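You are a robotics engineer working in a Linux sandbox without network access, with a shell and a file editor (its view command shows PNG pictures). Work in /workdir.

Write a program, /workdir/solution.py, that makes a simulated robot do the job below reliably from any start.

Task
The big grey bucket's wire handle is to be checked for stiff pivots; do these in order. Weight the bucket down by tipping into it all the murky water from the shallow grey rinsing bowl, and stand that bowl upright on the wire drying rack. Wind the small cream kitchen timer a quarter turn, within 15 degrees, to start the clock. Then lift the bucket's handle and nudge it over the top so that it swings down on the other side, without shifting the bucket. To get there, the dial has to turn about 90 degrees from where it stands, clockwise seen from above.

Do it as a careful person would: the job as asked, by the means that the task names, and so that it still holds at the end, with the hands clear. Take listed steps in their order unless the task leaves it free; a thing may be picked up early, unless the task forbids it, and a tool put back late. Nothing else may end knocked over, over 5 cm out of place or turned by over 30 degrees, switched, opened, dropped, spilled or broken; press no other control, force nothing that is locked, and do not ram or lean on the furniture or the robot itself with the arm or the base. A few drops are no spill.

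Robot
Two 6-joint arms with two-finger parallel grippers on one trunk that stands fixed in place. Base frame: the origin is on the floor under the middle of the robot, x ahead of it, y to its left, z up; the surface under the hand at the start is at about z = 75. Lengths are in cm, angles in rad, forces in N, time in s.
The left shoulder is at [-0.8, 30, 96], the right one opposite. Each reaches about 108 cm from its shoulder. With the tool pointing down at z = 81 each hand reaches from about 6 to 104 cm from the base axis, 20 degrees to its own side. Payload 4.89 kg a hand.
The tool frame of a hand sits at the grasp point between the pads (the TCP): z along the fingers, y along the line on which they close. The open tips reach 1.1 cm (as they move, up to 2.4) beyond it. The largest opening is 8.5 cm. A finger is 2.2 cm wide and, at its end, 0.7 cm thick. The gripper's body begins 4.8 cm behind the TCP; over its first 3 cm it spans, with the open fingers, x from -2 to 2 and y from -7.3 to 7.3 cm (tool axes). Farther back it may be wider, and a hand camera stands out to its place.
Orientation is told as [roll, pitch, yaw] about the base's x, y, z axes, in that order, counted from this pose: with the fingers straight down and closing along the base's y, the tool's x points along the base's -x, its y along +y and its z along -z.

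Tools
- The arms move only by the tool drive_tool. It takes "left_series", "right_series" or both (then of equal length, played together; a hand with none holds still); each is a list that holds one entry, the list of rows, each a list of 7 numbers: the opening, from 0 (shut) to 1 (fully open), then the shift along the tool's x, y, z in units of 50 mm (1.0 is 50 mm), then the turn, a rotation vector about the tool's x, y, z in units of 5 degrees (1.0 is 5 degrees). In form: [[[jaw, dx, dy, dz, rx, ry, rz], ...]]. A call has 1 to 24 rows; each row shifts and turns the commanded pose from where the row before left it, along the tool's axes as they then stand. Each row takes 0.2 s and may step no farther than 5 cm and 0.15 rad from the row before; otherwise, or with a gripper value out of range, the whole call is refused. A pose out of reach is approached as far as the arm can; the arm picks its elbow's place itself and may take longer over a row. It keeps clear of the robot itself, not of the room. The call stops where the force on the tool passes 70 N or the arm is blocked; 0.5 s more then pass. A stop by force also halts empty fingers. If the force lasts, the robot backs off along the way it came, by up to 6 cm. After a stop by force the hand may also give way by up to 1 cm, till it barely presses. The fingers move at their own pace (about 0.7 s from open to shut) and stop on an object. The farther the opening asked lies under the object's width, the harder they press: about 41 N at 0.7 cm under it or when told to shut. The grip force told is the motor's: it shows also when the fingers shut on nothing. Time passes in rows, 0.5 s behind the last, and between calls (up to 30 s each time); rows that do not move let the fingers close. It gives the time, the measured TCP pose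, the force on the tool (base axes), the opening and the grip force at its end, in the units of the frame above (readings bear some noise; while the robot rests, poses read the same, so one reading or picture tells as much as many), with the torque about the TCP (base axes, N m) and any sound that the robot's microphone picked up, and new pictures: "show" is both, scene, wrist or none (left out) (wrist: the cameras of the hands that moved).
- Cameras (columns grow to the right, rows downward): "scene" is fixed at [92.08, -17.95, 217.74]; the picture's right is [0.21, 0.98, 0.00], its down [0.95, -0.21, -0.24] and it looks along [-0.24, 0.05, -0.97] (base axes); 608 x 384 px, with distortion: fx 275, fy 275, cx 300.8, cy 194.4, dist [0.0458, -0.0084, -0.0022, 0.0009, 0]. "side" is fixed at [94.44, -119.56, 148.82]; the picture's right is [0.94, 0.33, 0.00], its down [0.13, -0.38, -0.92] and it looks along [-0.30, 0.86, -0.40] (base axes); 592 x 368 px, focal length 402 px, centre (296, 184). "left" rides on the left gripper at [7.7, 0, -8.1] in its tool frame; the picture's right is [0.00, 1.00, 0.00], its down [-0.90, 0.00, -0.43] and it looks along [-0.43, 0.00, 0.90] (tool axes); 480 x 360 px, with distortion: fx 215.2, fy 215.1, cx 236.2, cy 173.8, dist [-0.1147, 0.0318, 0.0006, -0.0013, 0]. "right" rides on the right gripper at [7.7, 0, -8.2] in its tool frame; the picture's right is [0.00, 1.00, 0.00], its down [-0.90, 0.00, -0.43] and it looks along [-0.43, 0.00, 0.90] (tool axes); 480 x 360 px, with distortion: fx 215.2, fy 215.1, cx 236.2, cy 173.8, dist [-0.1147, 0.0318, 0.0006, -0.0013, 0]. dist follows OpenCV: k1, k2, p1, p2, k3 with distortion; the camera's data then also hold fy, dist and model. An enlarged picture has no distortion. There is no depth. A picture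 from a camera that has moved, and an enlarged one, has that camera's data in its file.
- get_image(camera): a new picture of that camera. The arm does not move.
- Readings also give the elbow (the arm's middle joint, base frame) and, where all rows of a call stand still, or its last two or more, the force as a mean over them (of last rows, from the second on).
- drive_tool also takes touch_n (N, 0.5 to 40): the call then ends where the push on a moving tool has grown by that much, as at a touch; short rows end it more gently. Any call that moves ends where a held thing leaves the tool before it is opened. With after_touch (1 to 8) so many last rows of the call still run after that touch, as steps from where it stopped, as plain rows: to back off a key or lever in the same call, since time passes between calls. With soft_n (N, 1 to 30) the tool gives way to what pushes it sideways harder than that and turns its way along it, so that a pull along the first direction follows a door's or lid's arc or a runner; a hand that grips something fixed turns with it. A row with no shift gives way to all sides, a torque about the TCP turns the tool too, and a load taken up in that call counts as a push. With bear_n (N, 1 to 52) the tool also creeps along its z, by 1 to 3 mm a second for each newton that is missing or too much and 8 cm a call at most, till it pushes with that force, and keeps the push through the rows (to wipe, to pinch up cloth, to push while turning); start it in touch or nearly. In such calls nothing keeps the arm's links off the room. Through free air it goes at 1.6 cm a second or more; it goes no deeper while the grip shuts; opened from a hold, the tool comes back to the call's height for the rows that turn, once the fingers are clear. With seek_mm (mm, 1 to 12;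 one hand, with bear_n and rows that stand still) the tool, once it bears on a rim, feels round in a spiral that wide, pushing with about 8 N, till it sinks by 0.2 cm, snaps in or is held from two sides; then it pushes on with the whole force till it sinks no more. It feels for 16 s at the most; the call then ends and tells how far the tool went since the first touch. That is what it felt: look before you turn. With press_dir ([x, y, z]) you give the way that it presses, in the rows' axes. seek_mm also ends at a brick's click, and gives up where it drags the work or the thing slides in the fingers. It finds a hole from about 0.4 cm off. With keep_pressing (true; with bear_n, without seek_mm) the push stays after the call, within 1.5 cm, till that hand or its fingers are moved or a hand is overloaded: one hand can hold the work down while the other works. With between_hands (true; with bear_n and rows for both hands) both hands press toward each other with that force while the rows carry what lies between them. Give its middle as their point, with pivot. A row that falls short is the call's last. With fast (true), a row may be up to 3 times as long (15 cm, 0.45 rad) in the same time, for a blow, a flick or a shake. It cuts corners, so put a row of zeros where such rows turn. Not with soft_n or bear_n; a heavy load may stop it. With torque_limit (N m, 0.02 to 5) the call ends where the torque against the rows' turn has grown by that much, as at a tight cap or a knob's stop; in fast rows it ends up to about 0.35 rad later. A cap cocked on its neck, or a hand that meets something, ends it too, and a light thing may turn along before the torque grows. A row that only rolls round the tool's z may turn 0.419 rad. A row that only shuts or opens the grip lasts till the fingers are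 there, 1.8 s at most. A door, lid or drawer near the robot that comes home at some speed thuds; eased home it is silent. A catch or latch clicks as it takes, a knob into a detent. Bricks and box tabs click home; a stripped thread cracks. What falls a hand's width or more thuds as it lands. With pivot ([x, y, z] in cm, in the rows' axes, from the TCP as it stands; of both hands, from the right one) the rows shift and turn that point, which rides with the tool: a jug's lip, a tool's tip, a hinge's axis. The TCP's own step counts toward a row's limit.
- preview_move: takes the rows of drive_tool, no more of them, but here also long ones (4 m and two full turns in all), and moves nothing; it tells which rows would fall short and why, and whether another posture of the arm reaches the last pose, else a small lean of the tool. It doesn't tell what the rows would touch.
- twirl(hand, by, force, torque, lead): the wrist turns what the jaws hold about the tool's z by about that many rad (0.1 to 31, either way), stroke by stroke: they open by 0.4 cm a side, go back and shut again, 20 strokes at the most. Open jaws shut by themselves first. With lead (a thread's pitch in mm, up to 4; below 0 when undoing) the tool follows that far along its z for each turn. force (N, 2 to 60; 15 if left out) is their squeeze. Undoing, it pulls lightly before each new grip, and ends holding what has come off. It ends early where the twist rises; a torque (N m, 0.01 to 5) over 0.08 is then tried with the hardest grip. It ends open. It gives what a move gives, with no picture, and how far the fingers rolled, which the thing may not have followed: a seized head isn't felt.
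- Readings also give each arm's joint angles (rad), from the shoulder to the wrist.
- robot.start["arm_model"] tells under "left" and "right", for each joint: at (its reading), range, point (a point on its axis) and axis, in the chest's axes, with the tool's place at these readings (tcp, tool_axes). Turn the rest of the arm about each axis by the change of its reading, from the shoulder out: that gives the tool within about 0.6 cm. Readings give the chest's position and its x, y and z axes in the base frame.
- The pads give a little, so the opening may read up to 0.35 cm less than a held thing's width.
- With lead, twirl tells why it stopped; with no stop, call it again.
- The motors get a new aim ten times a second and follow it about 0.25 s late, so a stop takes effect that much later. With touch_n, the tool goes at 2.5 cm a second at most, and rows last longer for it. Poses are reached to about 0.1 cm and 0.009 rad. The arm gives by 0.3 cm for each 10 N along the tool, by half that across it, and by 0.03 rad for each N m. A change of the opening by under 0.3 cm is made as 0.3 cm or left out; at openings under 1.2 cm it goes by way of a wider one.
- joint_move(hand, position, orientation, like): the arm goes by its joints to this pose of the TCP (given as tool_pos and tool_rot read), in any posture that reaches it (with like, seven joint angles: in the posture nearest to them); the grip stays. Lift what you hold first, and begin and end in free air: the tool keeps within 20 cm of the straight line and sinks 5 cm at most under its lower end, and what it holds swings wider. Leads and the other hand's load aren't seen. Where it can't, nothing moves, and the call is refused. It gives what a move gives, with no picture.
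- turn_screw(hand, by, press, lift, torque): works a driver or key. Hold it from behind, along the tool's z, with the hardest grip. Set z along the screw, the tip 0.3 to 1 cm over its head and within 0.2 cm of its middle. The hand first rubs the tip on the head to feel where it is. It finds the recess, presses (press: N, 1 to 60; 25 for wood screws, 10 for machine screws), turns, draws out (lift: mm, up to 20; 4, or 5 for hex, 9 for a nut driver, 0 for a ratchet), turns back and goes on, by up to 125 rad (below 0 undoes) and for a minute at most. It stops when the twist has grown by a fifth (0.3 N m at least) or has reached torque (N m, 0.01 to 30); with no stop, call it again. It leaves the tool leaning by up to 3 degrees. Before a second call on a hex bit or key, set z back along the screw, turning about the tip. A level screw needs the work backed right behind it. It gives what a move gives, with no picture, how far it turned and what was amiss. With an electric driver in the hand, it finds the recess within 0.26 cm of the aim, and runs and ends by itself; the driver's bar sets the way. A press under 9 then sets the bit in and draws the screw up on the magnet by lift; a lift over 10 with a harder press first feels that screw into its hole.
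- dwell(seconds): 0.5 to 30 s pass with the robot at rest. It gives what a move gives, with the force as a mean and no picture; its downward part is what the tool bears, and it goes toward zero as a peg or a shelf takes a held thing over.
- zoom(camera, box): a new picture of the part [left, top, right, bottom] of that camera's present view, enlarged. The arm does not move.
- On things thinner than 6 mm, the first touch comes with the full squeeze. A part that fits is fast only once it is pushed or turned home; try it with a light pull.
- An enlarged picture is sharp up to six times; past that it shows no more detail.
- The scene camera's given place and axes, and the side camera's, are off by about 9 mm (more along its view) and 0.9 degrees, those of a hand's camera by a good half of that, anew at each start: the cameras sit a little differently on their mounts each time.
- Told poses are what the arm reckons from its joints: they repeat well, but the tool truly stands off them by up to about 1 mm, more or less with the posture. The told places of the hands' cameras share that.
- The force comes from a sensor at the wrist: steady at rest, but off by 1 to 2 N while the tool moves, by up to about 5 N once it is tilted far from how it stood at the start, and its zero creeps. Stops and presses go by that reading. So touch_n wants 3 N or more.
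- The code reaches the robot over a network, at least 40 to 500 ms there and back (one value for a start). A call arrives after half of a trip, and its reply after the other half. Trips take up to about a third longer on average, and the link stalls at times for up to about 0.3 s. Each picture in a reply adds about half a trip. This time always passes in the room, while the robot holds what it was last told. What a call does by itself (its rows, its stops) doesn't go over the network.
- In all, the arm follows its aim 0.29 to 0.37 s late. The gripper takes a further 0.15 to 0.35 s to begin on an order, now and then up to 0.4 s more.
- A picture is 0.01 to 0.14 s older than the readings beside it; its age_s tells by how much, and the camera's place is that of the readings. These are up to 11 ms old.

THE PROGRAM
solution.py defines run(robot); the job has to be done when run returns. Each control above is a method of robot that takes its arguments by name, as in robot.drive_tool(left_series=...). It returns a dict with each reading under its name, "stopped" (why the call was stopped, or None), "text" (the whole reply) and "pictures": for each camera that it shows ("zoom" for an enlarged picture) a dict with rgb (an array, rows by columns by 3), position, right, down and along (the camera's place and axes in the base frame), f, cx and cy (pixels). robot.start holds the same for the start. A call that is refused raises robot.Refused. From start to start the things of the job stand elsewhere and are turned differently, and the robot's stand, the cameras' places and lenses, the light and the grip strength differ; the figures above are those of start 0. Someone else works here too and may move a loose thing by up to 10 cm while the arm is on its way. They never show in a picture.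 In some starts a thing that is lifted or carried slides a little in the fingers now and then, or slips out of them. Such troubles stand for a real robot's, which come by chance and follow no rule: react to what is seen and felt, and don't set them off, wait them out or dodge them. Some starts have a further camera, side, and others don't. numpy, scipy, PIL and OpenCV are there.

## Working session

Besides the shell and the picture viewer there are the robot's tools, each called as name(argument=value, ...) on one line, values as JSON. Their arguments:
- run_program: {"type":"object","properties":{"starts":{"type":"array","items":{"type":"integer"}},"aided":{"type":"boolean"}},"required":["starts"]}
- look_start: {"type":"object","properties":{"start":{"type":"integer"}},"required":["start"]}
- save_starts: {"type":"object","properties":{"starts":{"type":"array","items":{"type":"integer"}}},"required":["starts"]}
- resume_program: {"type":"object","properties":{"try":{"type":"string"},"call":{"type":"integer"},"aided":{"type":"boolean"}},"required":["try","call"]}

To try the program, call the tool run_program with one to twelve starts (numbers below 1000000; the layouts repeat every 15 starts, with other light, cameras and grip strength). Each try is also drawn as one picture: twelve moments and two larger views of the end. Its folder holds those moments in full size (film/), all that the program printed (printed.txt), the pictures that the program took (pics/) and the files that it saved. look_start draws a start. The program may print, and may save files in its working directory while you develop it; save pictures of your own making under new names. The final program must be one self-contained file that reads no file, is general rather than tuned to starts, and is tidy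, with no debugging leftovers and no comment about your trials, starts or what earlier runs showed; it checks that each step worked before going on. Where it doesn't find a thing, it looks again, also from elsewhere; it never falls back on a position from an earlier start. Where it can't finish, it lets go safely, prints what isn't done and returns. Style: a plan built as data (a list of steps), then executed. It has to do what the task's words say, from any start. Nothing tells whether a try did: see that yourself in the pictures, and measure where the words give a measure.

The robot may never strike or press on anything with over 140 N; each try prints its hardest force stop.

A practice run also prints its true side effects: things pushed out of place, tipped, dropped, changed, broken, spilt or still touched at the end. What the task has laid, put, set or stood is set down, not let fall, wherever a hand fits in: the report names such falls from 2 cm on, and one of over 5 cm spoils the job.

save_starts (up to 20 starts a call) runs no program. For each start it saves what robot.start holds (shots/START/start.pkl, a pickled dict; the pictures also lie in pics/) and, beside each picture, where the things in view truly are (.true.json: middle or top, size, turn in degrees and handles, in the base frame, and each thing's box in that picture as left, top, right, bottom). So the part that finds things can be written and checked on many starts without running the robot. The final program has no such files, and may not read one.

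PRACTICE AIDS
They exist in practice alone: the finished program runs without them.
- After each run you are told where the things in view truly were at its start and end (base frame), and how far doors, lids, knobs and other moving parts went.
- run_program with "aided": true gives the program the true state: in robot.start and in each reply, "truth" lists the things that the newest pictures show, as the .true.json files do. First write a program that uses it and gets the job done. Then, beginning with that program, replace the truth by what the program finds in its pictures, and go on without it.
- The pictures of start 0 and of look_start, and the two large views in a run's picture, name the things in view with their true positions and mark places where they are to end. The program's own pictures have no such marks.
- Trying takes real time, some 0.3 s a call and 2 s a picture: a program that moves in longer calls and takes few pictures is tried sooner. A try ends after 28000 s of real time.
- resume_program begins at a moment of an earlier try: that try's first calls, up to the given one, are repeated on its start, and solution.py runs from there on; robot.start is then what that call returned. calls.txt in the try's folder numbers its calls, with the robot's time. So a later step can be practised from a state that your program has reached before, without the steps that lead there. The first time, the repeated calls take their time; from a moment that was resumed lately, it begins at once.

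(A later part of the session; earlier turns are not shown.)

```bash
            if any(hand.travel(raised(viewpoint(pose[0], 48, azimuth, 55), CLEAR)) for azimuth in (-110, -60, 0)):
                timer, band = read_band(hand, pose)
                if tick_strength(band) > 0.25:
                    return timer
    raise Trouble('the timer not found')


def band_from(job, side):
    """The timer's band as seen from about a bearing, or None if the hand can't get there."""
    hand = job.right
    for azimuth in side + 180 + np.array([0, 15, -15]):
        view = job.timer[0] + 19 * Z - 9 * heading(azimuth), turn(Z, azimuth) @ DOWN
        if hand.travel(view, view[0][2] if apart(hand.pose, view) < 30 else CLEAR):
            timer, band = read_band(hand, job.timer)
            if tick_strength(band) > 0.25:
                job.timer = timer
                return band
    return None


def study_dial(job):
    """Read the dial all round before it is touched."""
    job.right.jaw = 1.0
    job.timer = find_timer(job)
    first = bearing(job.right.pose[1][:, 0]) - 45
    bands = [band for side in first + np.arange(0, 360, 90) if (band := band_from(job, side))]
    if len(bands) < 3 or red_mark(merge(bands)) is None:
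        raise Trouble("the timer's scale and pointer could not be read")
    job.dial_at_start = merge(bands)


def dial_reading(job):
    """How far the dial stands turned from where it was at first."""
    bands = []
    for side in red_mark(job.dial_at_start) + np.array([0, -70, 70, 180]):
        if band := band_from(job, side):
            bands.append(band)
            if red_mark(merge(bands)) is not None:
                turned, likeness = dial_turn(job.dial_at_start, merge(bands))
                if likeness > 0.5:
                    return turned
    raise Trouble("the timer's dial could not be read")


def twist_dial(job, degrees):
    """Grip the dial from above and turn it clockwise, pressing down so that the base stays."""
    hand = job.right
    for _ in range(4):
        timer = job.timer
        midway = bearing(job.bowl[0] - timer[0])
        present = bearing(-hand.pose[1][:, 0])
        sides = sorted((midway, midway + 180), key=lambda a: abs(wrap(a + degrees / 2 - present)))
        for yaw in [side + degrees / 2 + off for off in (0, 20, -20, 45) for side in sides]:
            grasp, wound = ((timer[0] + 5.6 * Z, turn(Z, a) @ DOWN) for a in (yaw, yaw - degrees))
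            if hand.travel(backed(grasp, 6), TABLE + 19, [grasp, wound]):
                break
        else:
            raise Trouble('the timer is out of reach')
        job.timer = find_again(job, TIMER, timer, -90, least=0.25)
        if apart(job.timer, timer) < 1 and apart(hand.pose, grasp) < 7:
            break
    else:
        raise Trouble('the timer does not stay put')
    grasp = job.timer[0] + 5.6 * Z, grasp[1]
    hand.move([backed(grasp, 3.5), grasp], 1.5, touch_n=6)
    hand.grip(DIAL_JAW)
    if abs(hand.width - 2 * TIMER_RADIUS) > 0.5:
        raise Trouble('the fingers did not close on the dial')
    count = int(abs(degrees) / 6.5) + 1
    hand.drive([[DIAL_JAW, 0, 0, 0, 0, 0, 0]] * 3, bear_n=DIAL_PRESS)
    hand.drive([[DIAL_JAW, 0, 0, 0, 0, 0, float(degrees) / count / 5]] * count, bear_n=DIAL_PRESS)
    hand.grip(1.0)
    hand.move([raised(hand.pose, TABLE + 19)], 2.5)


def wind_timer(job):
    """Wind a little past the quarter, since the dial runs back while the rest is done."""
    goal = QUARTER_TURN + RUN_DOWN
    turned = dial_reading(job) if 'dial touched' in job.done else 0
    for _ in range(3):
        if abs(goal - turned) > 6:
            job.done.add('dial touched')
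            twist_dial(job, goal - turned)
            turned = dial_reading(job)
    print(f'dial turned by {turned:.0f} degrees')
    if abs(goal - turned) > 9:
        raise Trouble('the dial does not stand at a quarter turn')


def see_handle(job, side, hands):
    """The hand that sees the handle's grip resting toward a bearing, or None."""
    target = job.bucket[0] + HANDLE_PIVOT * Z + 12 * heading(side)
    for hand in hands:
        for off, dip in ((0, 50), (25, 45), (-25, 45)):
            if hand.travel(viewpoint(target, 30, side + 180 + off, dip)):
                shot = hand.look()
                fit([(BUCKET, job.bucket)], [shot], FIXED, hand.seat, reaches=(2.5, 1.5, 1.0, 0.6, 0.4))
                if handle_contrast(shot, job.bucket, side) > 0.1:
                    return hand
    return None


def measure_bucket(job):
    """The bucket's pose from right above it, seen with the hand turned two ways."""
    hand = job.right
    hand.jaw = 1.0
    for _ in range(3):
        bucket = job.bucket
        rim = bucket[0] + BUCKET_HEIGHT * Z
        shots = []
        for choices in ((-20, -40, 0), (85, 60, 110)):
            if any(hand.travel(viewpoint(rim - 3 * heading(a), 32, a, dip)) for dip in (75, 65) for a in choices):
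                shots.append(hand.look())
        quality, job.bucket = candidates(BUCKET, shots or [hand.look()], around(bucket), count=1)[0]
        if quality > 0.4 and apart(job.bucket, bucket) < 3:
            return
    raise Trouble("the bucket's rim could not be measured")


def prod(bucket, side, swing):
    """The tool pose in which the side of the shut fingers, as a ramp, holds the handle `swing` degrees off upright."""
    out = heading(side)
    along = np.cross(Z, out)
    slope = np.interp(swing, [-15, 40], [85, 55])
    fingers, ramp = turn(along, -slope) @ -out, turn(along, -slope) @ Z
    middle = bucket[0] + HANDLE_PIVOT * Z + HANDLE_RADIUS * turn(along, swing) @ Z
    overlap = np.interp(swing, [45, 65, 76, 82, 93], [2.0, 1.1, 1.1, 1.6, 1.85])
    return middle - (GRIP_RADIUS + 1.1) * ramp + (overlap - 2.4) * fingers, frame(fingers, -along)


def swing_handle(job):
    measure_bucket(job)
    sides = [job.handle_side] if job.handle_side is not None else yaw_of(job.bucket) + np.array([0, 180])
    side = next((s for s in sides if see_handle(job, s, [job.right])), None)
    if side is None and job.handle_side is None:
        raise Trouble("the bucket's handle not found")
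    if side is not None:
        job.handle_side = side
        hand, out, bucket = job.right, heading(side), job.bucket
        under = shifted(prod(bucket, side, HANDLE_REST), -Z)
        arc = [prod(bucket, side, swing) for swing in np.r_[np.linspace(HANDLE_REST, 60, 12), np.linspace(56, -15, 19)]]
        hand.jaw = 0
        if not hand.travel(shifted(under, 5 * out + 5 * Z), then=[under, *arc[::6]]):
            raise Trouble("the bucket's handle is out of reach")
        hand.move([shifted(under, 3 * out)])
        seen = refind(BUCKET, bucket, [hand.look()], 0.25)
        if seen and apart(seen, bucket) > 1.5:
            raise Trouble('the bucket has been moved')
        hand.move([under], 0.7, touch_n=4)
        hand.move(arc[:12])
        hand.move(arc[12:])
        hand.move([shifted(hand.pose, 5 * out + 6 * Z)], 1.5)
    far = job.handle_side + 180
    job.right.jaw = 1.0
    if heading(far)[1] > 0.5 or not see_handle(job, far, [job.right]):
        rest(job.right)
        if not see_handle(job, far, [job.left]):
            rest(job.left)
            raise Trouble('the handle does not hang on the other side')


def withdraw(job):
    rest(job.right)


def step_back(job):
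    """After trouble: the right hand gets clear, with the bowl if it holds it."""
    hand = job.right
    if hand.load:
        hand.feel([hand.holding(shifted(standing(*hand.bowl()[0], yaw_of(hand.bowl())), 2 * Z))], 1)
        return
    if 'rack' not in job.done:
        job.done.discard('take')
        job.bowl = None
    hand.grip(max(hand.jaw, BOWL_JAW) if hand.width < 5 else 1.0)
    hand.feel([backed(hand.pose, 6), raised(backed(hand.pose, 6), TABLE + 25)], 2)


def give_up(job):
    """Put a held bowl back where it stood and take the hand away."""
    hand = job.right
    if hand.load:
        above = hand.holding(lifted(job.bowl))
        if hand.travel(above):
            carry(hand, shifted(job.bowl, 4 * Z), 14)
            set_down(hand, job.bowl)
    rest(hand)


Step = namedtuple('Step', 'key what act tries')

PLAN = [
    Step('room', 'take the left arm out of the way', make_room, 2),
    Step('survey', 'find the bowl, the bucket and the rack', survey_table, 2),
    Step('take', 'take hold of the bowl', take_bowl, 4),
    Step('pour', 'tip the water into the bucket', tip_water, 3),
    Step('rack', 'stand the bowl on the rack', rack_bowl, 3),
    Step('study', 'find the timer and read its dial', study_dial, 2),
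    Step('wind', 'wind the timer a quarter turn', wind_timer, 3),
    Step('swing', "swing the bucket's handle over", swing_handle, 3),
    Step('clear', 'take the hands clear', withdraw, 2),
]


def attempt(job, act, what):
    """Do one thing; tell whether it went without trouble."""
    try:
        act(job)
    except (Trouble, job.robot.Refused) as trouble:
        print(f'{what}: {trouble}')
        return False
    return True


def run(robot):
    job, failures = Job(robot), Counter()
    while left_to_do := [step for step in PLAN if step.key not in job.done]:
        step = left_to_do[0]
        if attempt(job, step.act, step.what):
            job.done.add(step.key)
            continue
        failures[step.key] += 1
        attempt(job, step_back, 'step back')
        if failures[step.key] >= step.tries:
            attempt(job, give_up, 'let go safely')
            print('not done: ' + '; '.join(step.what for step in left_to_do))
            return
    print('all done')
E
cat > wrap.py <<'E'


# ---- development wrapper (not part of the final program)
import pickle as _pk, sys as _sys, builtins as _bi, time as _tm, traceback as _tb
np.set_printoptions(precision=2, suppress=True, linewidth=200)
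_LOG = open('log.txt', 'w'); _D = []; _T = {}; _now = [0.0]
def _log(*a): _bi.print('%6.1f' % _now[0], *a, file=_LOG, flush=True)
def print(*a): _bi.print(*a); _log('PRINT', *a)
def _who():
    f = _sys._getframe(2); out = []
    while f and len(out) < 3:
        if f.f_code.co_name not in ('<genexpr>', '<listcomp>', 'attempt', 'run', '_run', '<lambda>'): out.append(f.f_code.co_name)
        f = f.f_back
    return '<'.join(out)
def _true(shape):
    try:
        if shape is BOWL: t = _T['grey rinsing bowl']; return np.array(t['centre']), t['yaw'] + 90, t['tilt']
        if shape is BUCKET: t = _T['slop bucket']; return np.array(t['centre']), t['yaw'] - 90, 0
        if shape is RACK: t = _T['wire drying rack']; return np.array(t.get('top') or t['centre']), t['yaw'] + 90, 0
        return np.array(_T['dial']['centre']), 0, 0
    except KeyError: return None
def _err(shape, pose):
    t = _true(shape)
    if pose is None: return None
    if t is None: return pose[0], round(float(yaw_of(pose)))
    if shape is BOWL: return 'err', place(pose, 3.2 * Z) - t[0], 'yaw %.1f tilt %.1f/%s' % (wrap(2 * (yaw_of(pose) - t[1])) / 2, tilt_of(pose), t[2])
    return 'err', (pose[0] - t[0])[:2], 'yaw %.1f' % (0 if shape is TIMER else wrap(yaw_of(pose) - t[1]) if shape is BUCKET else wrap(2 * (yaw_of(pose) - t[1])) / 2)
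class _Proxy:
    def __init__(s, r): s._r = r; s.start = r.start; s.Refused = r.Refused; s._note(r.start)
    def _note(s, rep):
        if 't' in rep: _now[0] = rep['t']
        t = rep.get('truth')
        if t: _T.update({x['name']: x for x in (t['things'] if isinstance(t, dict) else t)})
    def __getattr__(s, n):
        def call(**k):
            rep = getattr(s._r, n)(**k); s._note(rep)
            if n == 'preview_move' and 'every row is in reach' not in rep['text']: _log('  preview:', rep['text'][:200].replace('\n', ' | '))
            if n == 'drive_tool' and rep['stopped']: _log('  STOP', rep['stopped'][:110], rep['right_contact_force'], rep['right_grip_width'])
            if n == 'dwell': _log('  dwell', rep['right_contact_force'])
            return rep
        return call
_init = Shot.__init__
def _shot(s, picture, seat=FIXED, hand=None):
    _init(s, picture, seat, hand); s.n = len(_D)
    _D.append(dict(tag=_who(), pic=picture, seat=seat, pose=hand and hand.pose, width=hand and hand.width, load=hand and hand.load, truth=dict(_T), t=_now[0]))
Shot.__init__ = _shot
_fit = fit
def fit(things, shots, *a, **k):
    r = _fit(things, shots, *a, **k)
    _log('  fit', _who(), [s.n for s in shots], *[(sh.name[4:], 'q%.2f' % q, _err(sh, p)) for (sh, _), p, q in zip(things, r.poses, r.quality)], *(['seat', r.seat[:3], np.degrees(r.seat[3:])] if r.seat.any() else []))
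    return r
def _spy(name):
    f = globals()[name]
    def g(*a, **k):
        r = f(*a, **k); _log(' ', name, _err(a[0], r) if name == 'refind' else r); return r
    globals()[name] = g
for _n in ('refind', 'tick_strength', 'dial_turn', 'handle_contrast', 'creaminess'): _spy(_n)
_attempt = attempt
def attempt(job, act, what):
    _log('==', what); t = _tm.process_time(); r = _attempt(job, act, what); _log('== end', r, 'cpu %.1f' % (_tm.process_time() - t), 'w', job.right.width); return r
_run = run
def run(robot):
    try: _run(_Proxy(robot))
    finally: _pk.dump({'shots': _D}, open('data.pkl', 'wb'))
E
cat main.py wrap.py > ../solution.py; python -c "
import importlib.util,sys
sp=importlib.util.spec_from_file_location('m','main.py'); m=importlib.util.module_from_spec(sp); sp.loader.exec_module(m); print('ok')"; python -m pyflakes main.py 2>/dev/null; wc -l main.py
```

```text
ok
1042 main.py
```

run_program(starts=[28,29], aided=true)

```text
start 28: the program crashed; ended at 9 s after 5 calls; force stops 0; side effects: none; picture: runs/011_start28/film.png
truly, at the start (base frame, cm): grey rinsing bowl middle [99.7, -22.0, 78.2], turned -50.0 degrees; slop bucket middle [47.0, 10.0, 88.2], turned 0.0 degrees; wire drying rack top [38.0, -23.0, 77.2], turned -90.0 degrees; dial middle [33.2, -62.6, 79.8], turned to 0.0 degrees (shut 0.0, open 355.0); slop bucket handle middle [47.0, -3.3, 98.8], turned to 93.0 degrees (shut 93.0, open -93.0)
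truly, at the end (base frame, cm): grey rinsing bowl middle [99.7, -22.0, 78.2], turned -50.0 degrees; slop bucket middle [47.0, 10.0, 88.2], turned 0.0 degrees; wire drying rack top [38.0, -23.0, 77.2], turned -90.0 degrees; dial middle [33.2, -62.6, 79.8], turned to 0.0 degrees (shut 0.0, open 355.0); slop bucket handle middle [47.0, -3.3, 98.8], turned to 93.0 degrees (shut 93.0, open -93.0)
truly, parts that move: dial turns from 0 (shut) to 355 (open) degrees: 0 at the start, 0 to 0 on the way, 0 at the end; slop bucket handle turns from 93 (shut) to -93 (open) degrees: 93 at the start, 93 to 93 on the way, 93 at the end
Traceback (most recent call last):
  File "solution.py", line 1105, in run
    try: _run(_Proxy(robot))
         ~~~~^^^^^^^^^^^^^^^
  File "solution.py", line 1033, in run
    if attempt(job, step.act, step.what):
       ~~~~~~~^^^^^^^^^^^^^^^^^^^^^^^^^^
  File "solution.py", line 1102, in attempt
    _log('==', what); t = _tm.process_time(); r = _attempt(job, act, what); _log('== end', r, 'cpu %.1f' % (_tm.process_time() - t), 'w', job.right.width); return r
                                                  ~~~~~~~~^^^^^^^^^^^^^^^^
  File "solution.py", line 1022, in attempt
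    act(job)
    ~~~^^^^^
  File "solution.py", line 594, in survey_table
    job.survey = shots = [hand.look()]
                          ~~~~~~~~~^^
  File "solution.py", line 529, in look
    return Shot(self.read(self.robot.get_image(camera=self.side))['pictures'][self.side], self.seat, self)
                ~~~~~~~~~^^^^^^^^^^^^^^^^^^^^^^^^^^^^^^^^^^^^^^^^
  File "solution.py", line 461, in read
    self.pose = (np.array(reply[f'{self.side}_tool_pos'], float),
                          ~~~~~^^^^^^^^^^^^^^^^^^^^^^^^^
KeyError: 'right_tool_pos'

start 29: the program crashed; ended at 7 s after 5 calls; force stops 0; side effects: none; picture: runs/011_start29/film.png
truly, at the start (base frame, cm): grey rinsing bowl middle [104.7, -22.0, 78.2], turned -50.0 degrees; slop bucket middle [52.0, 10.0, 88.2], turned 0.0 degrees; wire drying rack top [43.0, -23.0, 77.2], turned -90.0 degrees; dial middle [40.8, -57.7, 79.8], turned to 0.0 degrees (shut 0.0, open 355.0); slop bucket handle middle [52.0, -3.3, 98.8], turned to 93.0 degrees (shut 93.0, open -93.0)
truly, at the end (base frame, cm): grey rinsing bowl middle [104.7, -22.0, 78.2], turned -50.0 degrees; slop bucket middle [52.0, 10.0, 88.2], turned 0.0 degrees; wire drying rack top [43.0, -23.0, 77.2], turned -90.0 degrees; dial middle [40.8, -57.7, 79.8], turned to 0.0 degrees (shut 0.0, open 355.0); slop bucket handle middle [52.0, -3.3, 98.8], turned to 93.0 degrees (shut 93.0, open -93.0)
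truly, parts that move: dial turns from 0 (shut) to 355 (open) degrees: 0 at the start, 0 to 0 on the way, 0 at the end; slop bucket handle turns from 93 (shut) to -93 (open) degrees: 93 at the start, 93 to 93 on the way, 93 at the end
Traceback (most recent call last):
  File "solution.py", line 1105, in run
    try: _run(_Proxy(robot))
         ~~~~^^^^^^^^^^^^^^^
  File "solution.py", line 1033, in run
    if attempt(job, step.act, step.what):
       ~~~~~~~^^^^^^^^^^^^^^^^^^^^^^^^^^
  File "solution.py", line 1102, in attempt
    _log('==', what); t = _tm.process_time(); r = _attempt(job, act, what); _log('== end', r, 'cpu %.1f' % (_tm.process_time() - t), 'w', job.right.width); return r
                                                  ~~~~~~~~^^^^^^^^^^^^^^^^
  File "solution.py", line 1022, in attempt
    act(job)
    ~~~^^^^^
  File "solution.py", line 594, in survey_table
    job.survey = shots = [hand.look()]
                          ~~~~~~~~~^^
  File "solution.py", line 529, in look
    return Shot(self.read(self.robot.get_image(camera=self.side))['pictures'][self.side], self.seat, self)
                ~~~~~~~~~^^^^^^^^^^^^^^^^^^^^^^^^^^^^^^^^^^^^^^^^
  File "solution.py", line 461, in read
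    self.pose = (np.array(reply[f'{self.side}_tool_pos'], float),
                          ~~~~~^^^^^^^^^^^^^^^^^^^^^^^^^
KeyError: 'right_tool_pos'
```

```bash
cd /workdir/dev; wc -l main.py wrap.py; sed -n 1,420p main.py
```

```text
 1042 main.py
   64 wrap.py
 1106 total
"""Tip the rinsing bowl into the bucket, rack it, wind the timer, swing the bucket's handle over.

Lengths are in cm, angles in degrees. A pose is a pair (position, rotation matrix) in the base frame.
Things are found by laying their known outlines over the pictures of the hand cameras.
"""
from collections import Counter, namedtuple

import cv2
import numpy as np
from scipy.optimize import least_squares
from scipy.spatial.transform import Rotation

X, Y, Z = np.eye(3)
DOWN = np.diag([-1.0, 1.0, -1.0])
TABLE = 75.0
CLEAR = TABLE + 35
REACH = (np.array([20.0, -95.0]), np.array([120.0, 50.0]))
FULL_OPENING = 8.5


class Trouble(Exception):
    """A step did not come out as it should."""


# ---------------------------------------------------------------- geometry

def unit(v):
    v = np.asarray(v, float)
    return v / np.maximum(np.linalg.norm(v, axis=-1, keepdims=True), 1e-9)


def turn(axis, degrees):
    return Rotation.from_rotvec(unit(axis) * np.radians(degrees)).as_matrix()


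def rotvec(R):
    return Rotation.from_matrix(R).as_rotvec()


def heading(degrees):
    a = np.radians(degrees)
    return np.stack([np.cos(a), np.sin(a), 0 * a], -1)


def bearing(v):
    return np.degrees(np.arctan2(v[1], v[0]))


def wrap(degrees):
    return (degrees + 180) % 360 - 180


def frame(z, y):
    z = unit(z)
    y = unit(y - z * (y @ z))
    return np.column_stack([np.cross(y, z), y, z])


def standing(x, y, z, yaw=0.0):
    return np.array([x, y, z], float), turn(Z, yaw)


def yaw_of(pose):
    return bearing(pose[1][:, 0])


def tilt_of(pose):
    return np.degrees(np.arccos(np.clip(pose[1][2, 2], -1, 1)))


def place(pose, points):
    return pose[0] + points @ pose[1].T


def compose(a, b):
    return place(a, b[0]), a[1] @ b[1]


def inverse(pose):
    return -pose[0] @ pose[1], pose[1].T


def shifted(pose, by):
    return pose[0] + by, pose[1]


def raised(pose, height):
    return shifted(pose, max(0, height - pose[0][2]) * Z)


def backed(pose, by):
    return shifted(pose, -by * pose[1][:, 2])


def apart(a, b):
    return np.linalg.norm(a[0] - b[0])


def between(a, b, shares, long_way=False):
    """Poses along the straight way from a to b, turning about the vertical the short or the long way round."""
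    x, y, z, w = Rotation.from_matrix(b[1] @ a[1].T).as_quat()
    spin = wrap(2 * np.degrees(np.arctan2(z, w)))
    spin -= long_way * np.copysign(360, spin)
    lean = rotvec(turn(Z, -spin) @ b[1] @ a[1].T)
    return [(a[0] + s * (b[0] - a[0]), turn(Z, s * spin) @ Rotation.from_rotvec(s * lean).as_matrix() @ a[1])
            for s in shares]


def eased(count):
    s = np.arange(1, count + 1) / count
    return s * s * (3 - 2 * s)


def oval_edge(a, b, direction):
    """The point of an ellipse that lies farthest along a level direction."""
    return direction * [a * a, b * b, 0] / np.hypot(a * direction[0], b * direction[1])


# ---------------------------------------------------------------- the things

# A curve shows as an edge or as a thin line, where the cosine between its outward
# normal and the way to the camera lies within `facing`.
Curve = namedtuple('Curve', 'points tangents line facing', defaults=(False, (-1, 1)))
# `yaws` are the turns worth trying; `extra` curves help to tell a thing but not to measure it.
Shape = namedtuple('Shape', 'name yaws curves extra', defaults=((),))


def ring(a, b, z, count=72, **kind):
    points = heading(np.arange(count) * 360 / count) * np.stack(np.broadcast_arrays(a, b, 0), -1) + z * Z
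    return Curve(points, unit(np.roll(points, -1, 0) - np.roll(points, 1, 0)), **kind)


def wires(xs, ys, half_x, half_y, z):
    """Straight wires along y at each of xs and along x at each of ys."""
    lengthwise = [(x, y, z) for x in xs for y in np.arange(-half_y, half_y + 0.1)]
    crosswise = [(x, y, z) for y in ys for x in np.arange(-half_x, half_x + 0.1)]
    return Curve(np.array(lengthwise + crosswise), np.array([Y] * len(lengthwise) + [X] * len(crosswise)), True)


BOWL_HALF, BOWL_HEIGHT = (8.5, 10.8), 6.4
BOWL_HULL = [(9.0, 11.3, 6.4), (7.0, 9.3, 4.4), (6.5, 8.8, 2.4), (6.0, 8.2, 0.0)]
BOWL = Shape('the bowl', range(0, 180, 10), [ring(8.57, 10.8, 6.15)], [ring(6.7, 8.9, 6.1)])

RACK_HEIGHT = 2.2
RACK = Shape('the rack', range(0, 180, 6), [wires((-8.5, 8.5), (-11.95, 11.95), 7, 10, 2.0)],
             [wires((-2.8, 2.8), np.arange(-10.5, 11, 1.4), 7, 10, 2.0)])

# The bucket's spout points along its -x, and the handle's pivots lie on its y.
BUCKET_HEIGHT, BUCKET_RADIUS = 26.5, 13.55
HANDLE_PIVOT, HANDLE_RADIUS, HANDLE_REST = 24.5, 14.6, 93
GRIP_RADIUS, GRIP_HALF = 0.95, 4.2
RIM = BUCKET_RADIUS + 1.15 * np.clip(1 - np.abs(np.arange(0, 360, 4) - 180) / 32, 0, 1) ** 1.5
BUCKET = Shape('the bucket', range(0, 360, 10), [ring(RIM, RIM, BUCKET_HEIGHT, len(RIM))])

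TIMER_RADIUS, TIMER_SEAM, TIMER_HEIGHT = 3.08, 3.47, 6.2
TIMER = Shape('the timer', [0], [ring(3.0, 3.0, 0.1, 48, facing=(0.1, 1)),
                                 ring(TIMER_RADIUS, TIMER_RADIUS, TIMER_SEAM, 48, line=True, facing=(0.2, 1)),
                                 ring(3.02, 3.02, 5.5, 48, facing=(-1, 0.05))])


# ---------------------------------------------------------------- seeing

CAMERA_PLACE, CAMERA_AIM = np.array([7.7, 0, -8.15]), unit([-0.43, 0, 0.9])
UPRIGHT = np.array([5, 5, 0, 0, 0, 0.5])
ON_RACK = np.array([5, 5, 1, 0.05, 0.05, 0.5])
IN_HAND = np.array([0.3, 0.3, 0.3, 0.1, 0.1, 0.1])
FIXED = np.zeros(6)
SEAT = np.array([0.15, 0.15, 0.4, 0.004, 0.004, 0.004])


def nudged(pose, by, about=np.zeros(3)):
    """The pose after a shift and a turn (rad) in its own axes, about a point of its own."""
    R = Rotation.from_rotvec(by[3:]).as_matrix()
    return compose(pose, (by[:3] + about - R @ about, R))


class Shot:
    """A picture with its camera; `seat` corrects the camera's told pose, and `hand` may stand in its view."""

    def __init__(self, picture, seat=FIXED, hand=None):
        self.tones = np.log(picture['rgb'].astype(np.float32) + 15)
        u, _, vt = np.linalg.svd(np.column_stack([picture[k] for k in ('right', 'down', 'along')]))
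        self.told = np.array(picture['position'], float), u @ vt
        self.focal = np.array([picture['f'], picture.get('fy', picture['f'])])
        self.centre = np.array([picture['cx'], picture['cy']])
        self.distortion = picture.get('dist', np.zeros(5))
        self.fingers = (hand.pose, hand.width) if hand else None
        self.load = None
        self.reseat(seat)

    def reseat(self, seat):
        self.eye, self.axes = nudged(self.told, seat)

    def project(self, points):
        d = (points - self.eye) @ self.axes
        depth = np.maximum(d[..., 2], 0.3 * np.linalg.norm(d, axis=-1))
        x, y = d[..., 0] / depth, d[..., 1] / depth
        k1, k2, p1, p2, k3 = self.distortion
        r2 = x * x + y * y
        g = 1 + r2 * (k1 + r2 * (k2 + r2 * k3))
        bent = [x * g + 2 * p1 * x * y + p2 * (r2 + 2 * x * x), y * g + 2 * p2 * x * y + p1 * (r2 + 2 * y * y)]
        return np.stack(bent, -1) * self.focal + self.centre

    def sample(self, pixels):
        return cv2.remap(self.tones, pixels.astype(np.float32), None, cv2.INTER_LINEAR, borderMode=cv2.BORDER_REPLICATE)

    def crossing(self, points, pose, axis, level):
        """Where the rays to the points cross a plane of the pose's frame, coming from its upper side."""
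        eye, rays = place(inverse(pose), self.eye), (points - self.eye) @ pose[1]
        return eye + rays * (level - eye[axis]) / np.minimum(rays[..., axis, None], -1e-6)

    def shows(self, points):
        pixels = self.project(points)
        clear = np.all((pixels > 3) & (pixels < np.array(self.tones.shape[1::-1]) - 4), -1)
        clear &= (points - self.eye) @ self.axes[:, 2] > 1
        if self.fingers:
            tool, width = self.fingers
            tip = 2.9 - 1.3 * (width / FULL_OPENING) ** 2
            for face in (-1.3, 0, 1.5):
                at = self.crossing(points, tool, 0, face)
                y, z = np.abs(at[..., 1]) - width / 2, at[..., 2]
                outer = np.interp(z, [-7, -4, -2, 2.4], [9 - width / 2, 4.2, 2.0, 1.2])
                clear &= ~((z < tip) & (y < outer) & ((y > -0.5) | (z < -4.6)))
        if self.load:
            for a, b, z in BOWL_HULL:
                at = self.crossing(points, self.load, 2, z)
                clear &= np.hypot(at[..., 0] / a, at[..., 1] / b) > 1
        return clear


def edge_map(shots, plane):
    """Strength and doubled direction of the edges that the shots show in a level plane, and how well it is seen."""
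    edges, seen = np.zeros(plane.shape[:2] + (2,)), np.zeros(plane.shape[:2])
    for shot in shots:
        flat = shot.sample(shot.project(plane))
        gx, gy = (cv2.Sobel(flat, cv2.CV_32F, *order, scale=1 / 8) for order in ((0, 1), (1, 0)))
        xx, yy, xy = (cv2.GaussianBlur(g.mean(-1), (0, 0), 0.8) for g in (gx * gx, gy * gy, gx * gy))
        weight = shot.shows(plane) * np.clip(-2.5 * unit(plane - shot.eye)[..., 2] - 0.8, 0, 1)
        edges += np.dstack([xx - yy, 2 * xy]) * (weight / (xx + yy + 0.02 ** 2))[..., None]
        seen += weight
    return np.dstack([cv2.GaussianBlur(edges, (0, 0), 1.0), seen]).astype(np.float32)


def search(shape, shots, area, base, count, cell=0.3):
    """The likeliest upright poses of a shape with its middle in the area, best first."""
    curves = [*shape.curves, *shape.extra]
    pad = int(max(np.linalg.norm(c.points[:, :2], axis=1).max() for c in curves) / cell) + 3
    xs, ys = (np.arange(area[0][i] - pad * cell, area[1][i] + pad * cell, cell) for i in (0, 1))
    grid = np.stack(np.meshgrid(xs, ys, [base], indexing='ij'), -1)[:, :, 0]
    maps = {z: edge_map(shots, grid + z * Z) for z in {c.points[0, 2] for c in curves}}
    scores = []
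    for yaw in shape.yaws:
        sums = np.zeros((3,) + grid.shape[:2], np.float32)
        for curve in curves:
            rows, cols, _ = np.round(curve.points @ turn(Z, yaw).T / cell).astype(int).T + pad
            tx, ty, _ = turn(Z, yaw) @ curve.tangents.T
            for i, values in enumerate((ty * ty - tx * tx, -2 * tx * ty, 1)):
                kernel = np.zeros((2 * pad + 1,) * 2, np.float32)
                np.add.at(kernel, (rows, cols), values / (len(rows) * len(curves)))
                sums[i] += cv2.filter2D(maps[curve.points[0, 2]][..., i], -1, kernel)
        scores.append(((sums[0] + sums[1]) / (sums[2] + 0.35 * np.sqrt(len(shots))))[pad:-pad, pad:-pad])
    grid, best, best_yaw = grid[pad:-pad, pad:-pad], np.max(scores, 0), np.argmax(scores, 0)
    found = []
    for _ in range(count):
        at = np.unravel_index(best.argmax(), best.shape)
        found.append(standing(*grid[at], shape.yaws[best_yaw[at]]))
        best[np.linalg.norm(grid - grid[at], axis=-1) < 4] = -1
    return found


Trace = namedtuple('Trace', 'shot points pixels across weight')


def trace(curve, pose, shot, reach):
    """Where a shot shows a curve, looked for about `reach` cm to both sides of where the pose puts it."""
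    facing = np.sum(unit(place(inverse(pose), shot.eye) - curve.points) * np.cross(curve.tangents, Z), -1)
    keep = shot.shows(place(pose, curve.points)) & (facing >= curve.facing[0]) & (facing <= curve.facing[1])
    if keep.sum() < 4:
        return None
    points = curve.points[keep]
    pixels = shot.project(place(pose, points))
    along = unit(shot.project(place(pose, points + 0.1 * curve.tangents[keep])) - pixels)
    across = along[:, ::-1] * [1, -1]
    scale = shot.focal[0] / np.linalg.norm(place(pose, points) - shot.eye, axis=1)
    step = max(0.5, np.median(scale) / 40)
    span = np.maximum(reach * scale, 3 * step)
    half = int(span.max() / step) + 3
    offsets = np.arange(-half, half + 1) * step
    section = pixels[:, None] + offsets[:, None] * across[:, None]
    profile = np.mean([shot.sample(section + s * step * along[:, None]) for s in (-4, -2, 0, 2, 4)], 0)
    if curve.line:
        change = profile - (np.roll(profile, 3, 1) + np.roll(profile, -3, 1)) / 2
    else:
        change = np.roll(profile, 1, 1) - np.roll(profile, -1, 1)
    strength = np.linalg.norm(change, axis=-1)
    strength[:, :3] = strength[:, -3:] = 0
    at = np.clip((strength * np.exp(-(offsets / span[:, None]) ** 2)).argmax(1), 1, 2 * half - 1)
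    before, peak, after = (strength[np.arange(len(at)), at + i] for i in (-1, 0, 1))
    shift = offsets[at] + step * np.clip((after - before) / np.maximum(4 * peak - 2 * before - 2 * after, 1e-6), -1, 1)
    weight = np.clip(peak / 0.08, 0, 1) * (peak >= np.maximum(before, after))
    return Trace(shot, points, pixels + shift[:, None] * across, across / np.maximum(1, scale / 8)[:, None], weight)


Fit = namedtuple('Fit', 'poses quality seat')


def fit(things, shots, leeway=UPRIGHT, seat=None, about=np.zeros(3), reaches=(1.5, 1.0, 0.6, 0.4)):
    """Draw things [(shape, pose)] onto their outlines, each within the leeway; given a seat, correct that too.

    The quality of a thing is the share of its visible outline that the shots bear out.
    """
    scales = np.concatenate([leeway] * len(things) + [FIXED if seat is None else SEAT])
    free = scales > 0

    def unpack(x):
        changes = np.zeros(len(scales))
        changes[free] = x * scales[free]
        *moves, reseat = changes.reshape(-1, 6)
        if seat is not None:
            reseat = seat + reseat
            for shot in shots:
                shot.reseat(reseat)
        return [nudged(pose, move, about) for (_, pose), move in zip(things, moves)], reseat

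    def misses(x):
        poses = unpack(x)[0]
        return np.concatenate([np.sum((t.shot.project(place(poses[i], t.points)) - t.pixels) * t.across, 1)
                               for i, t in traces])

    x = np.zeros(free.sum())
    for reach in reaches:
        poses, new_seat = unpack(x)
        traces = [(i, t) for i, (shape, _) in enumerate(things) for curve in shape.curves for shot in shots
                  if (t := trace(curve, poses[i], shot, reach))]
        if not traces:
            return Fit(poses, [0] * len(things), new_seat)
        weights = np.concatenate([t.weight for _, t in traces])
        x = least_squares(lambda x: np.r_[misses(x) * weights, x], x, loss='cauchy', f_scale=1.5 * reach, max_nfev=12).x
    owners = np.concatenate([[i] * len(t.weight) for i, t in traces])
    hits = weights * (np.abs(misses(x)) < 0.8)
    poses, new_seat = unpack(x)
    return Fit(poses, [hits[owners == i].sum() / ((owners == i).sum() + 10) for i in range(len(things))], new_seat)


def candidates(shape, shots, area, base=TABLE, count=3, leeway=UPRIGHT):
    """[(quality, pose)] of what may be the shape in the area, best first."""
    fits = [fit([(shape, pose)], shots, leeway) for pose in search(shape, shots, area, base, count)]
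    return sorted(((f.quality[0], f.poses[0]) for f in fits), key=lambda c: -c[0])


def around(pose, radius=13):
    return pose[0][:2] - radius, pose[0][:2] + radius


def refind(shape, pose, shots, least=0.35, leeway=UPRIGHT):
    """The pose of a thing that stood at `pose` and may since have been moved; None if the shots don't show it."""
    stayed = fit([(shape, pose)], shots, leeway)
    quality, moved = candidates(shape, shots, around(pose), pose[0][2], 2, leeway)[0]
    if quality > max(least, stayed.quality[0] + 0.08):
        return moved
    return stayed.poses[0] if stayed.quality[0] > least else None


def creaminess(pose, shots):
    """How much warmer and no darker than the table around it a timer's top would be."""
    spots = np.array([heading(np.arange(0, 360, 30)) * r + z * Z for r, z in ((1.3, TIMER_HEIGHT), (6.5, 0))]) + pose[0]
    marks = []
    for shot in shots:
        if shot.shows(spots[0]).all():
            top, table = np.median(shot.sample(shot.project(spots)), 1)
            lead = top - table
            marks.append(min(lead[0] - lead[2], 0.15) + min(lead.mean(), 0) - max(lead[0] - lead[1] - 0.12, 0))
    return np.median(marks) if marks else -1


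Band = namedtuple('Band', 'ink red weight')


def unroll(shot, timer):
    """The side of the timer, degree by degree: the ink on the dial's band, the red below it, how well each is seen."""
    outward = heading(np.arange(360.0))
    heights = TIMER_SEAM + np.r_[np.linspace(-0.55, -0.2, 6), np.linspace(0.15, 1.1, 20)]
    points = timer[0] + TIMER_RADIUS * outward + heights[:, None, None] * Z
    tones = shot.sample(shot.project(points))
    facing = outward @ unit((shot.eye - timer[0]) * [1, 1, 0])
    weight = np.clip((facing - 0.5) * 5, 0, 1) * shot.shows(points).all(0)
    grey = np.tile(tones[6:].mean(-1), 2)
    ink = cv2.morphologyEx(np.roll(grey, 180, 1), cv2.MORPH_BLACKHAT, np.ones((1, 15)))[:, 180:540]
    red = (tones[:6] @ [1, -0.5, -0.5]).mean(0)
    return Band(ink, red - np.median(red[facing > 0.5]), weight)


def merge(bands):
    weight = sum(b.weight for b in bands)
    shares = [b.weight / np.maximum(weight, 1e-6) for b in bands]
    return Band(sum(b.ink * s for b, s in zip(bands, shares)), sum(b.red * s for b, s in zip(bands, shares)),
                np.minimum(weight, 1))


def tick_strength(band):
    """Share of the ink's variation that comes as one tick a minute."""
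    ticks = band.ink[:4].mean(0)
    ticks = (ticks - ticks @ band.weight / max(band.weight.sum(), 1)) * band.weight
    wave = abs(ticks @ np.exp(2j * np.pi * np.arange(360) / 6))
    return wave / np.sqrt((ticks @ ticks + 0.02) * (band.weight @ band.weight + 1))


def red_mark(band):
    """Bearing of the pointer on the timer's base, or None."""
    red = band.red * (band.weight > 0.3)
    near = np.arange(-5, 6) + red.argmax()
    return np.average(near, weights=np.maximum(red[near % 360], 0) ** 2) if red.max() > 0.15 else None


def dial_turn(before, after):
    """How far the dial went clockwise against the pointer between two bands, and how well they match there."""
    def likeness(shift):
        weight = np.broadcast_to(after.weight * np.roll(before.weight, -shift), after.ink.shape).ravel() + 1e-9
        c = np.cov(after.ink.ravel(), np.roll(before.ink, -shift, 1).ravel(), aweights=weight)
        return c[0, 1] / np.sqrt(c[0, 0] * c[1, 1] + 1e-12)
```

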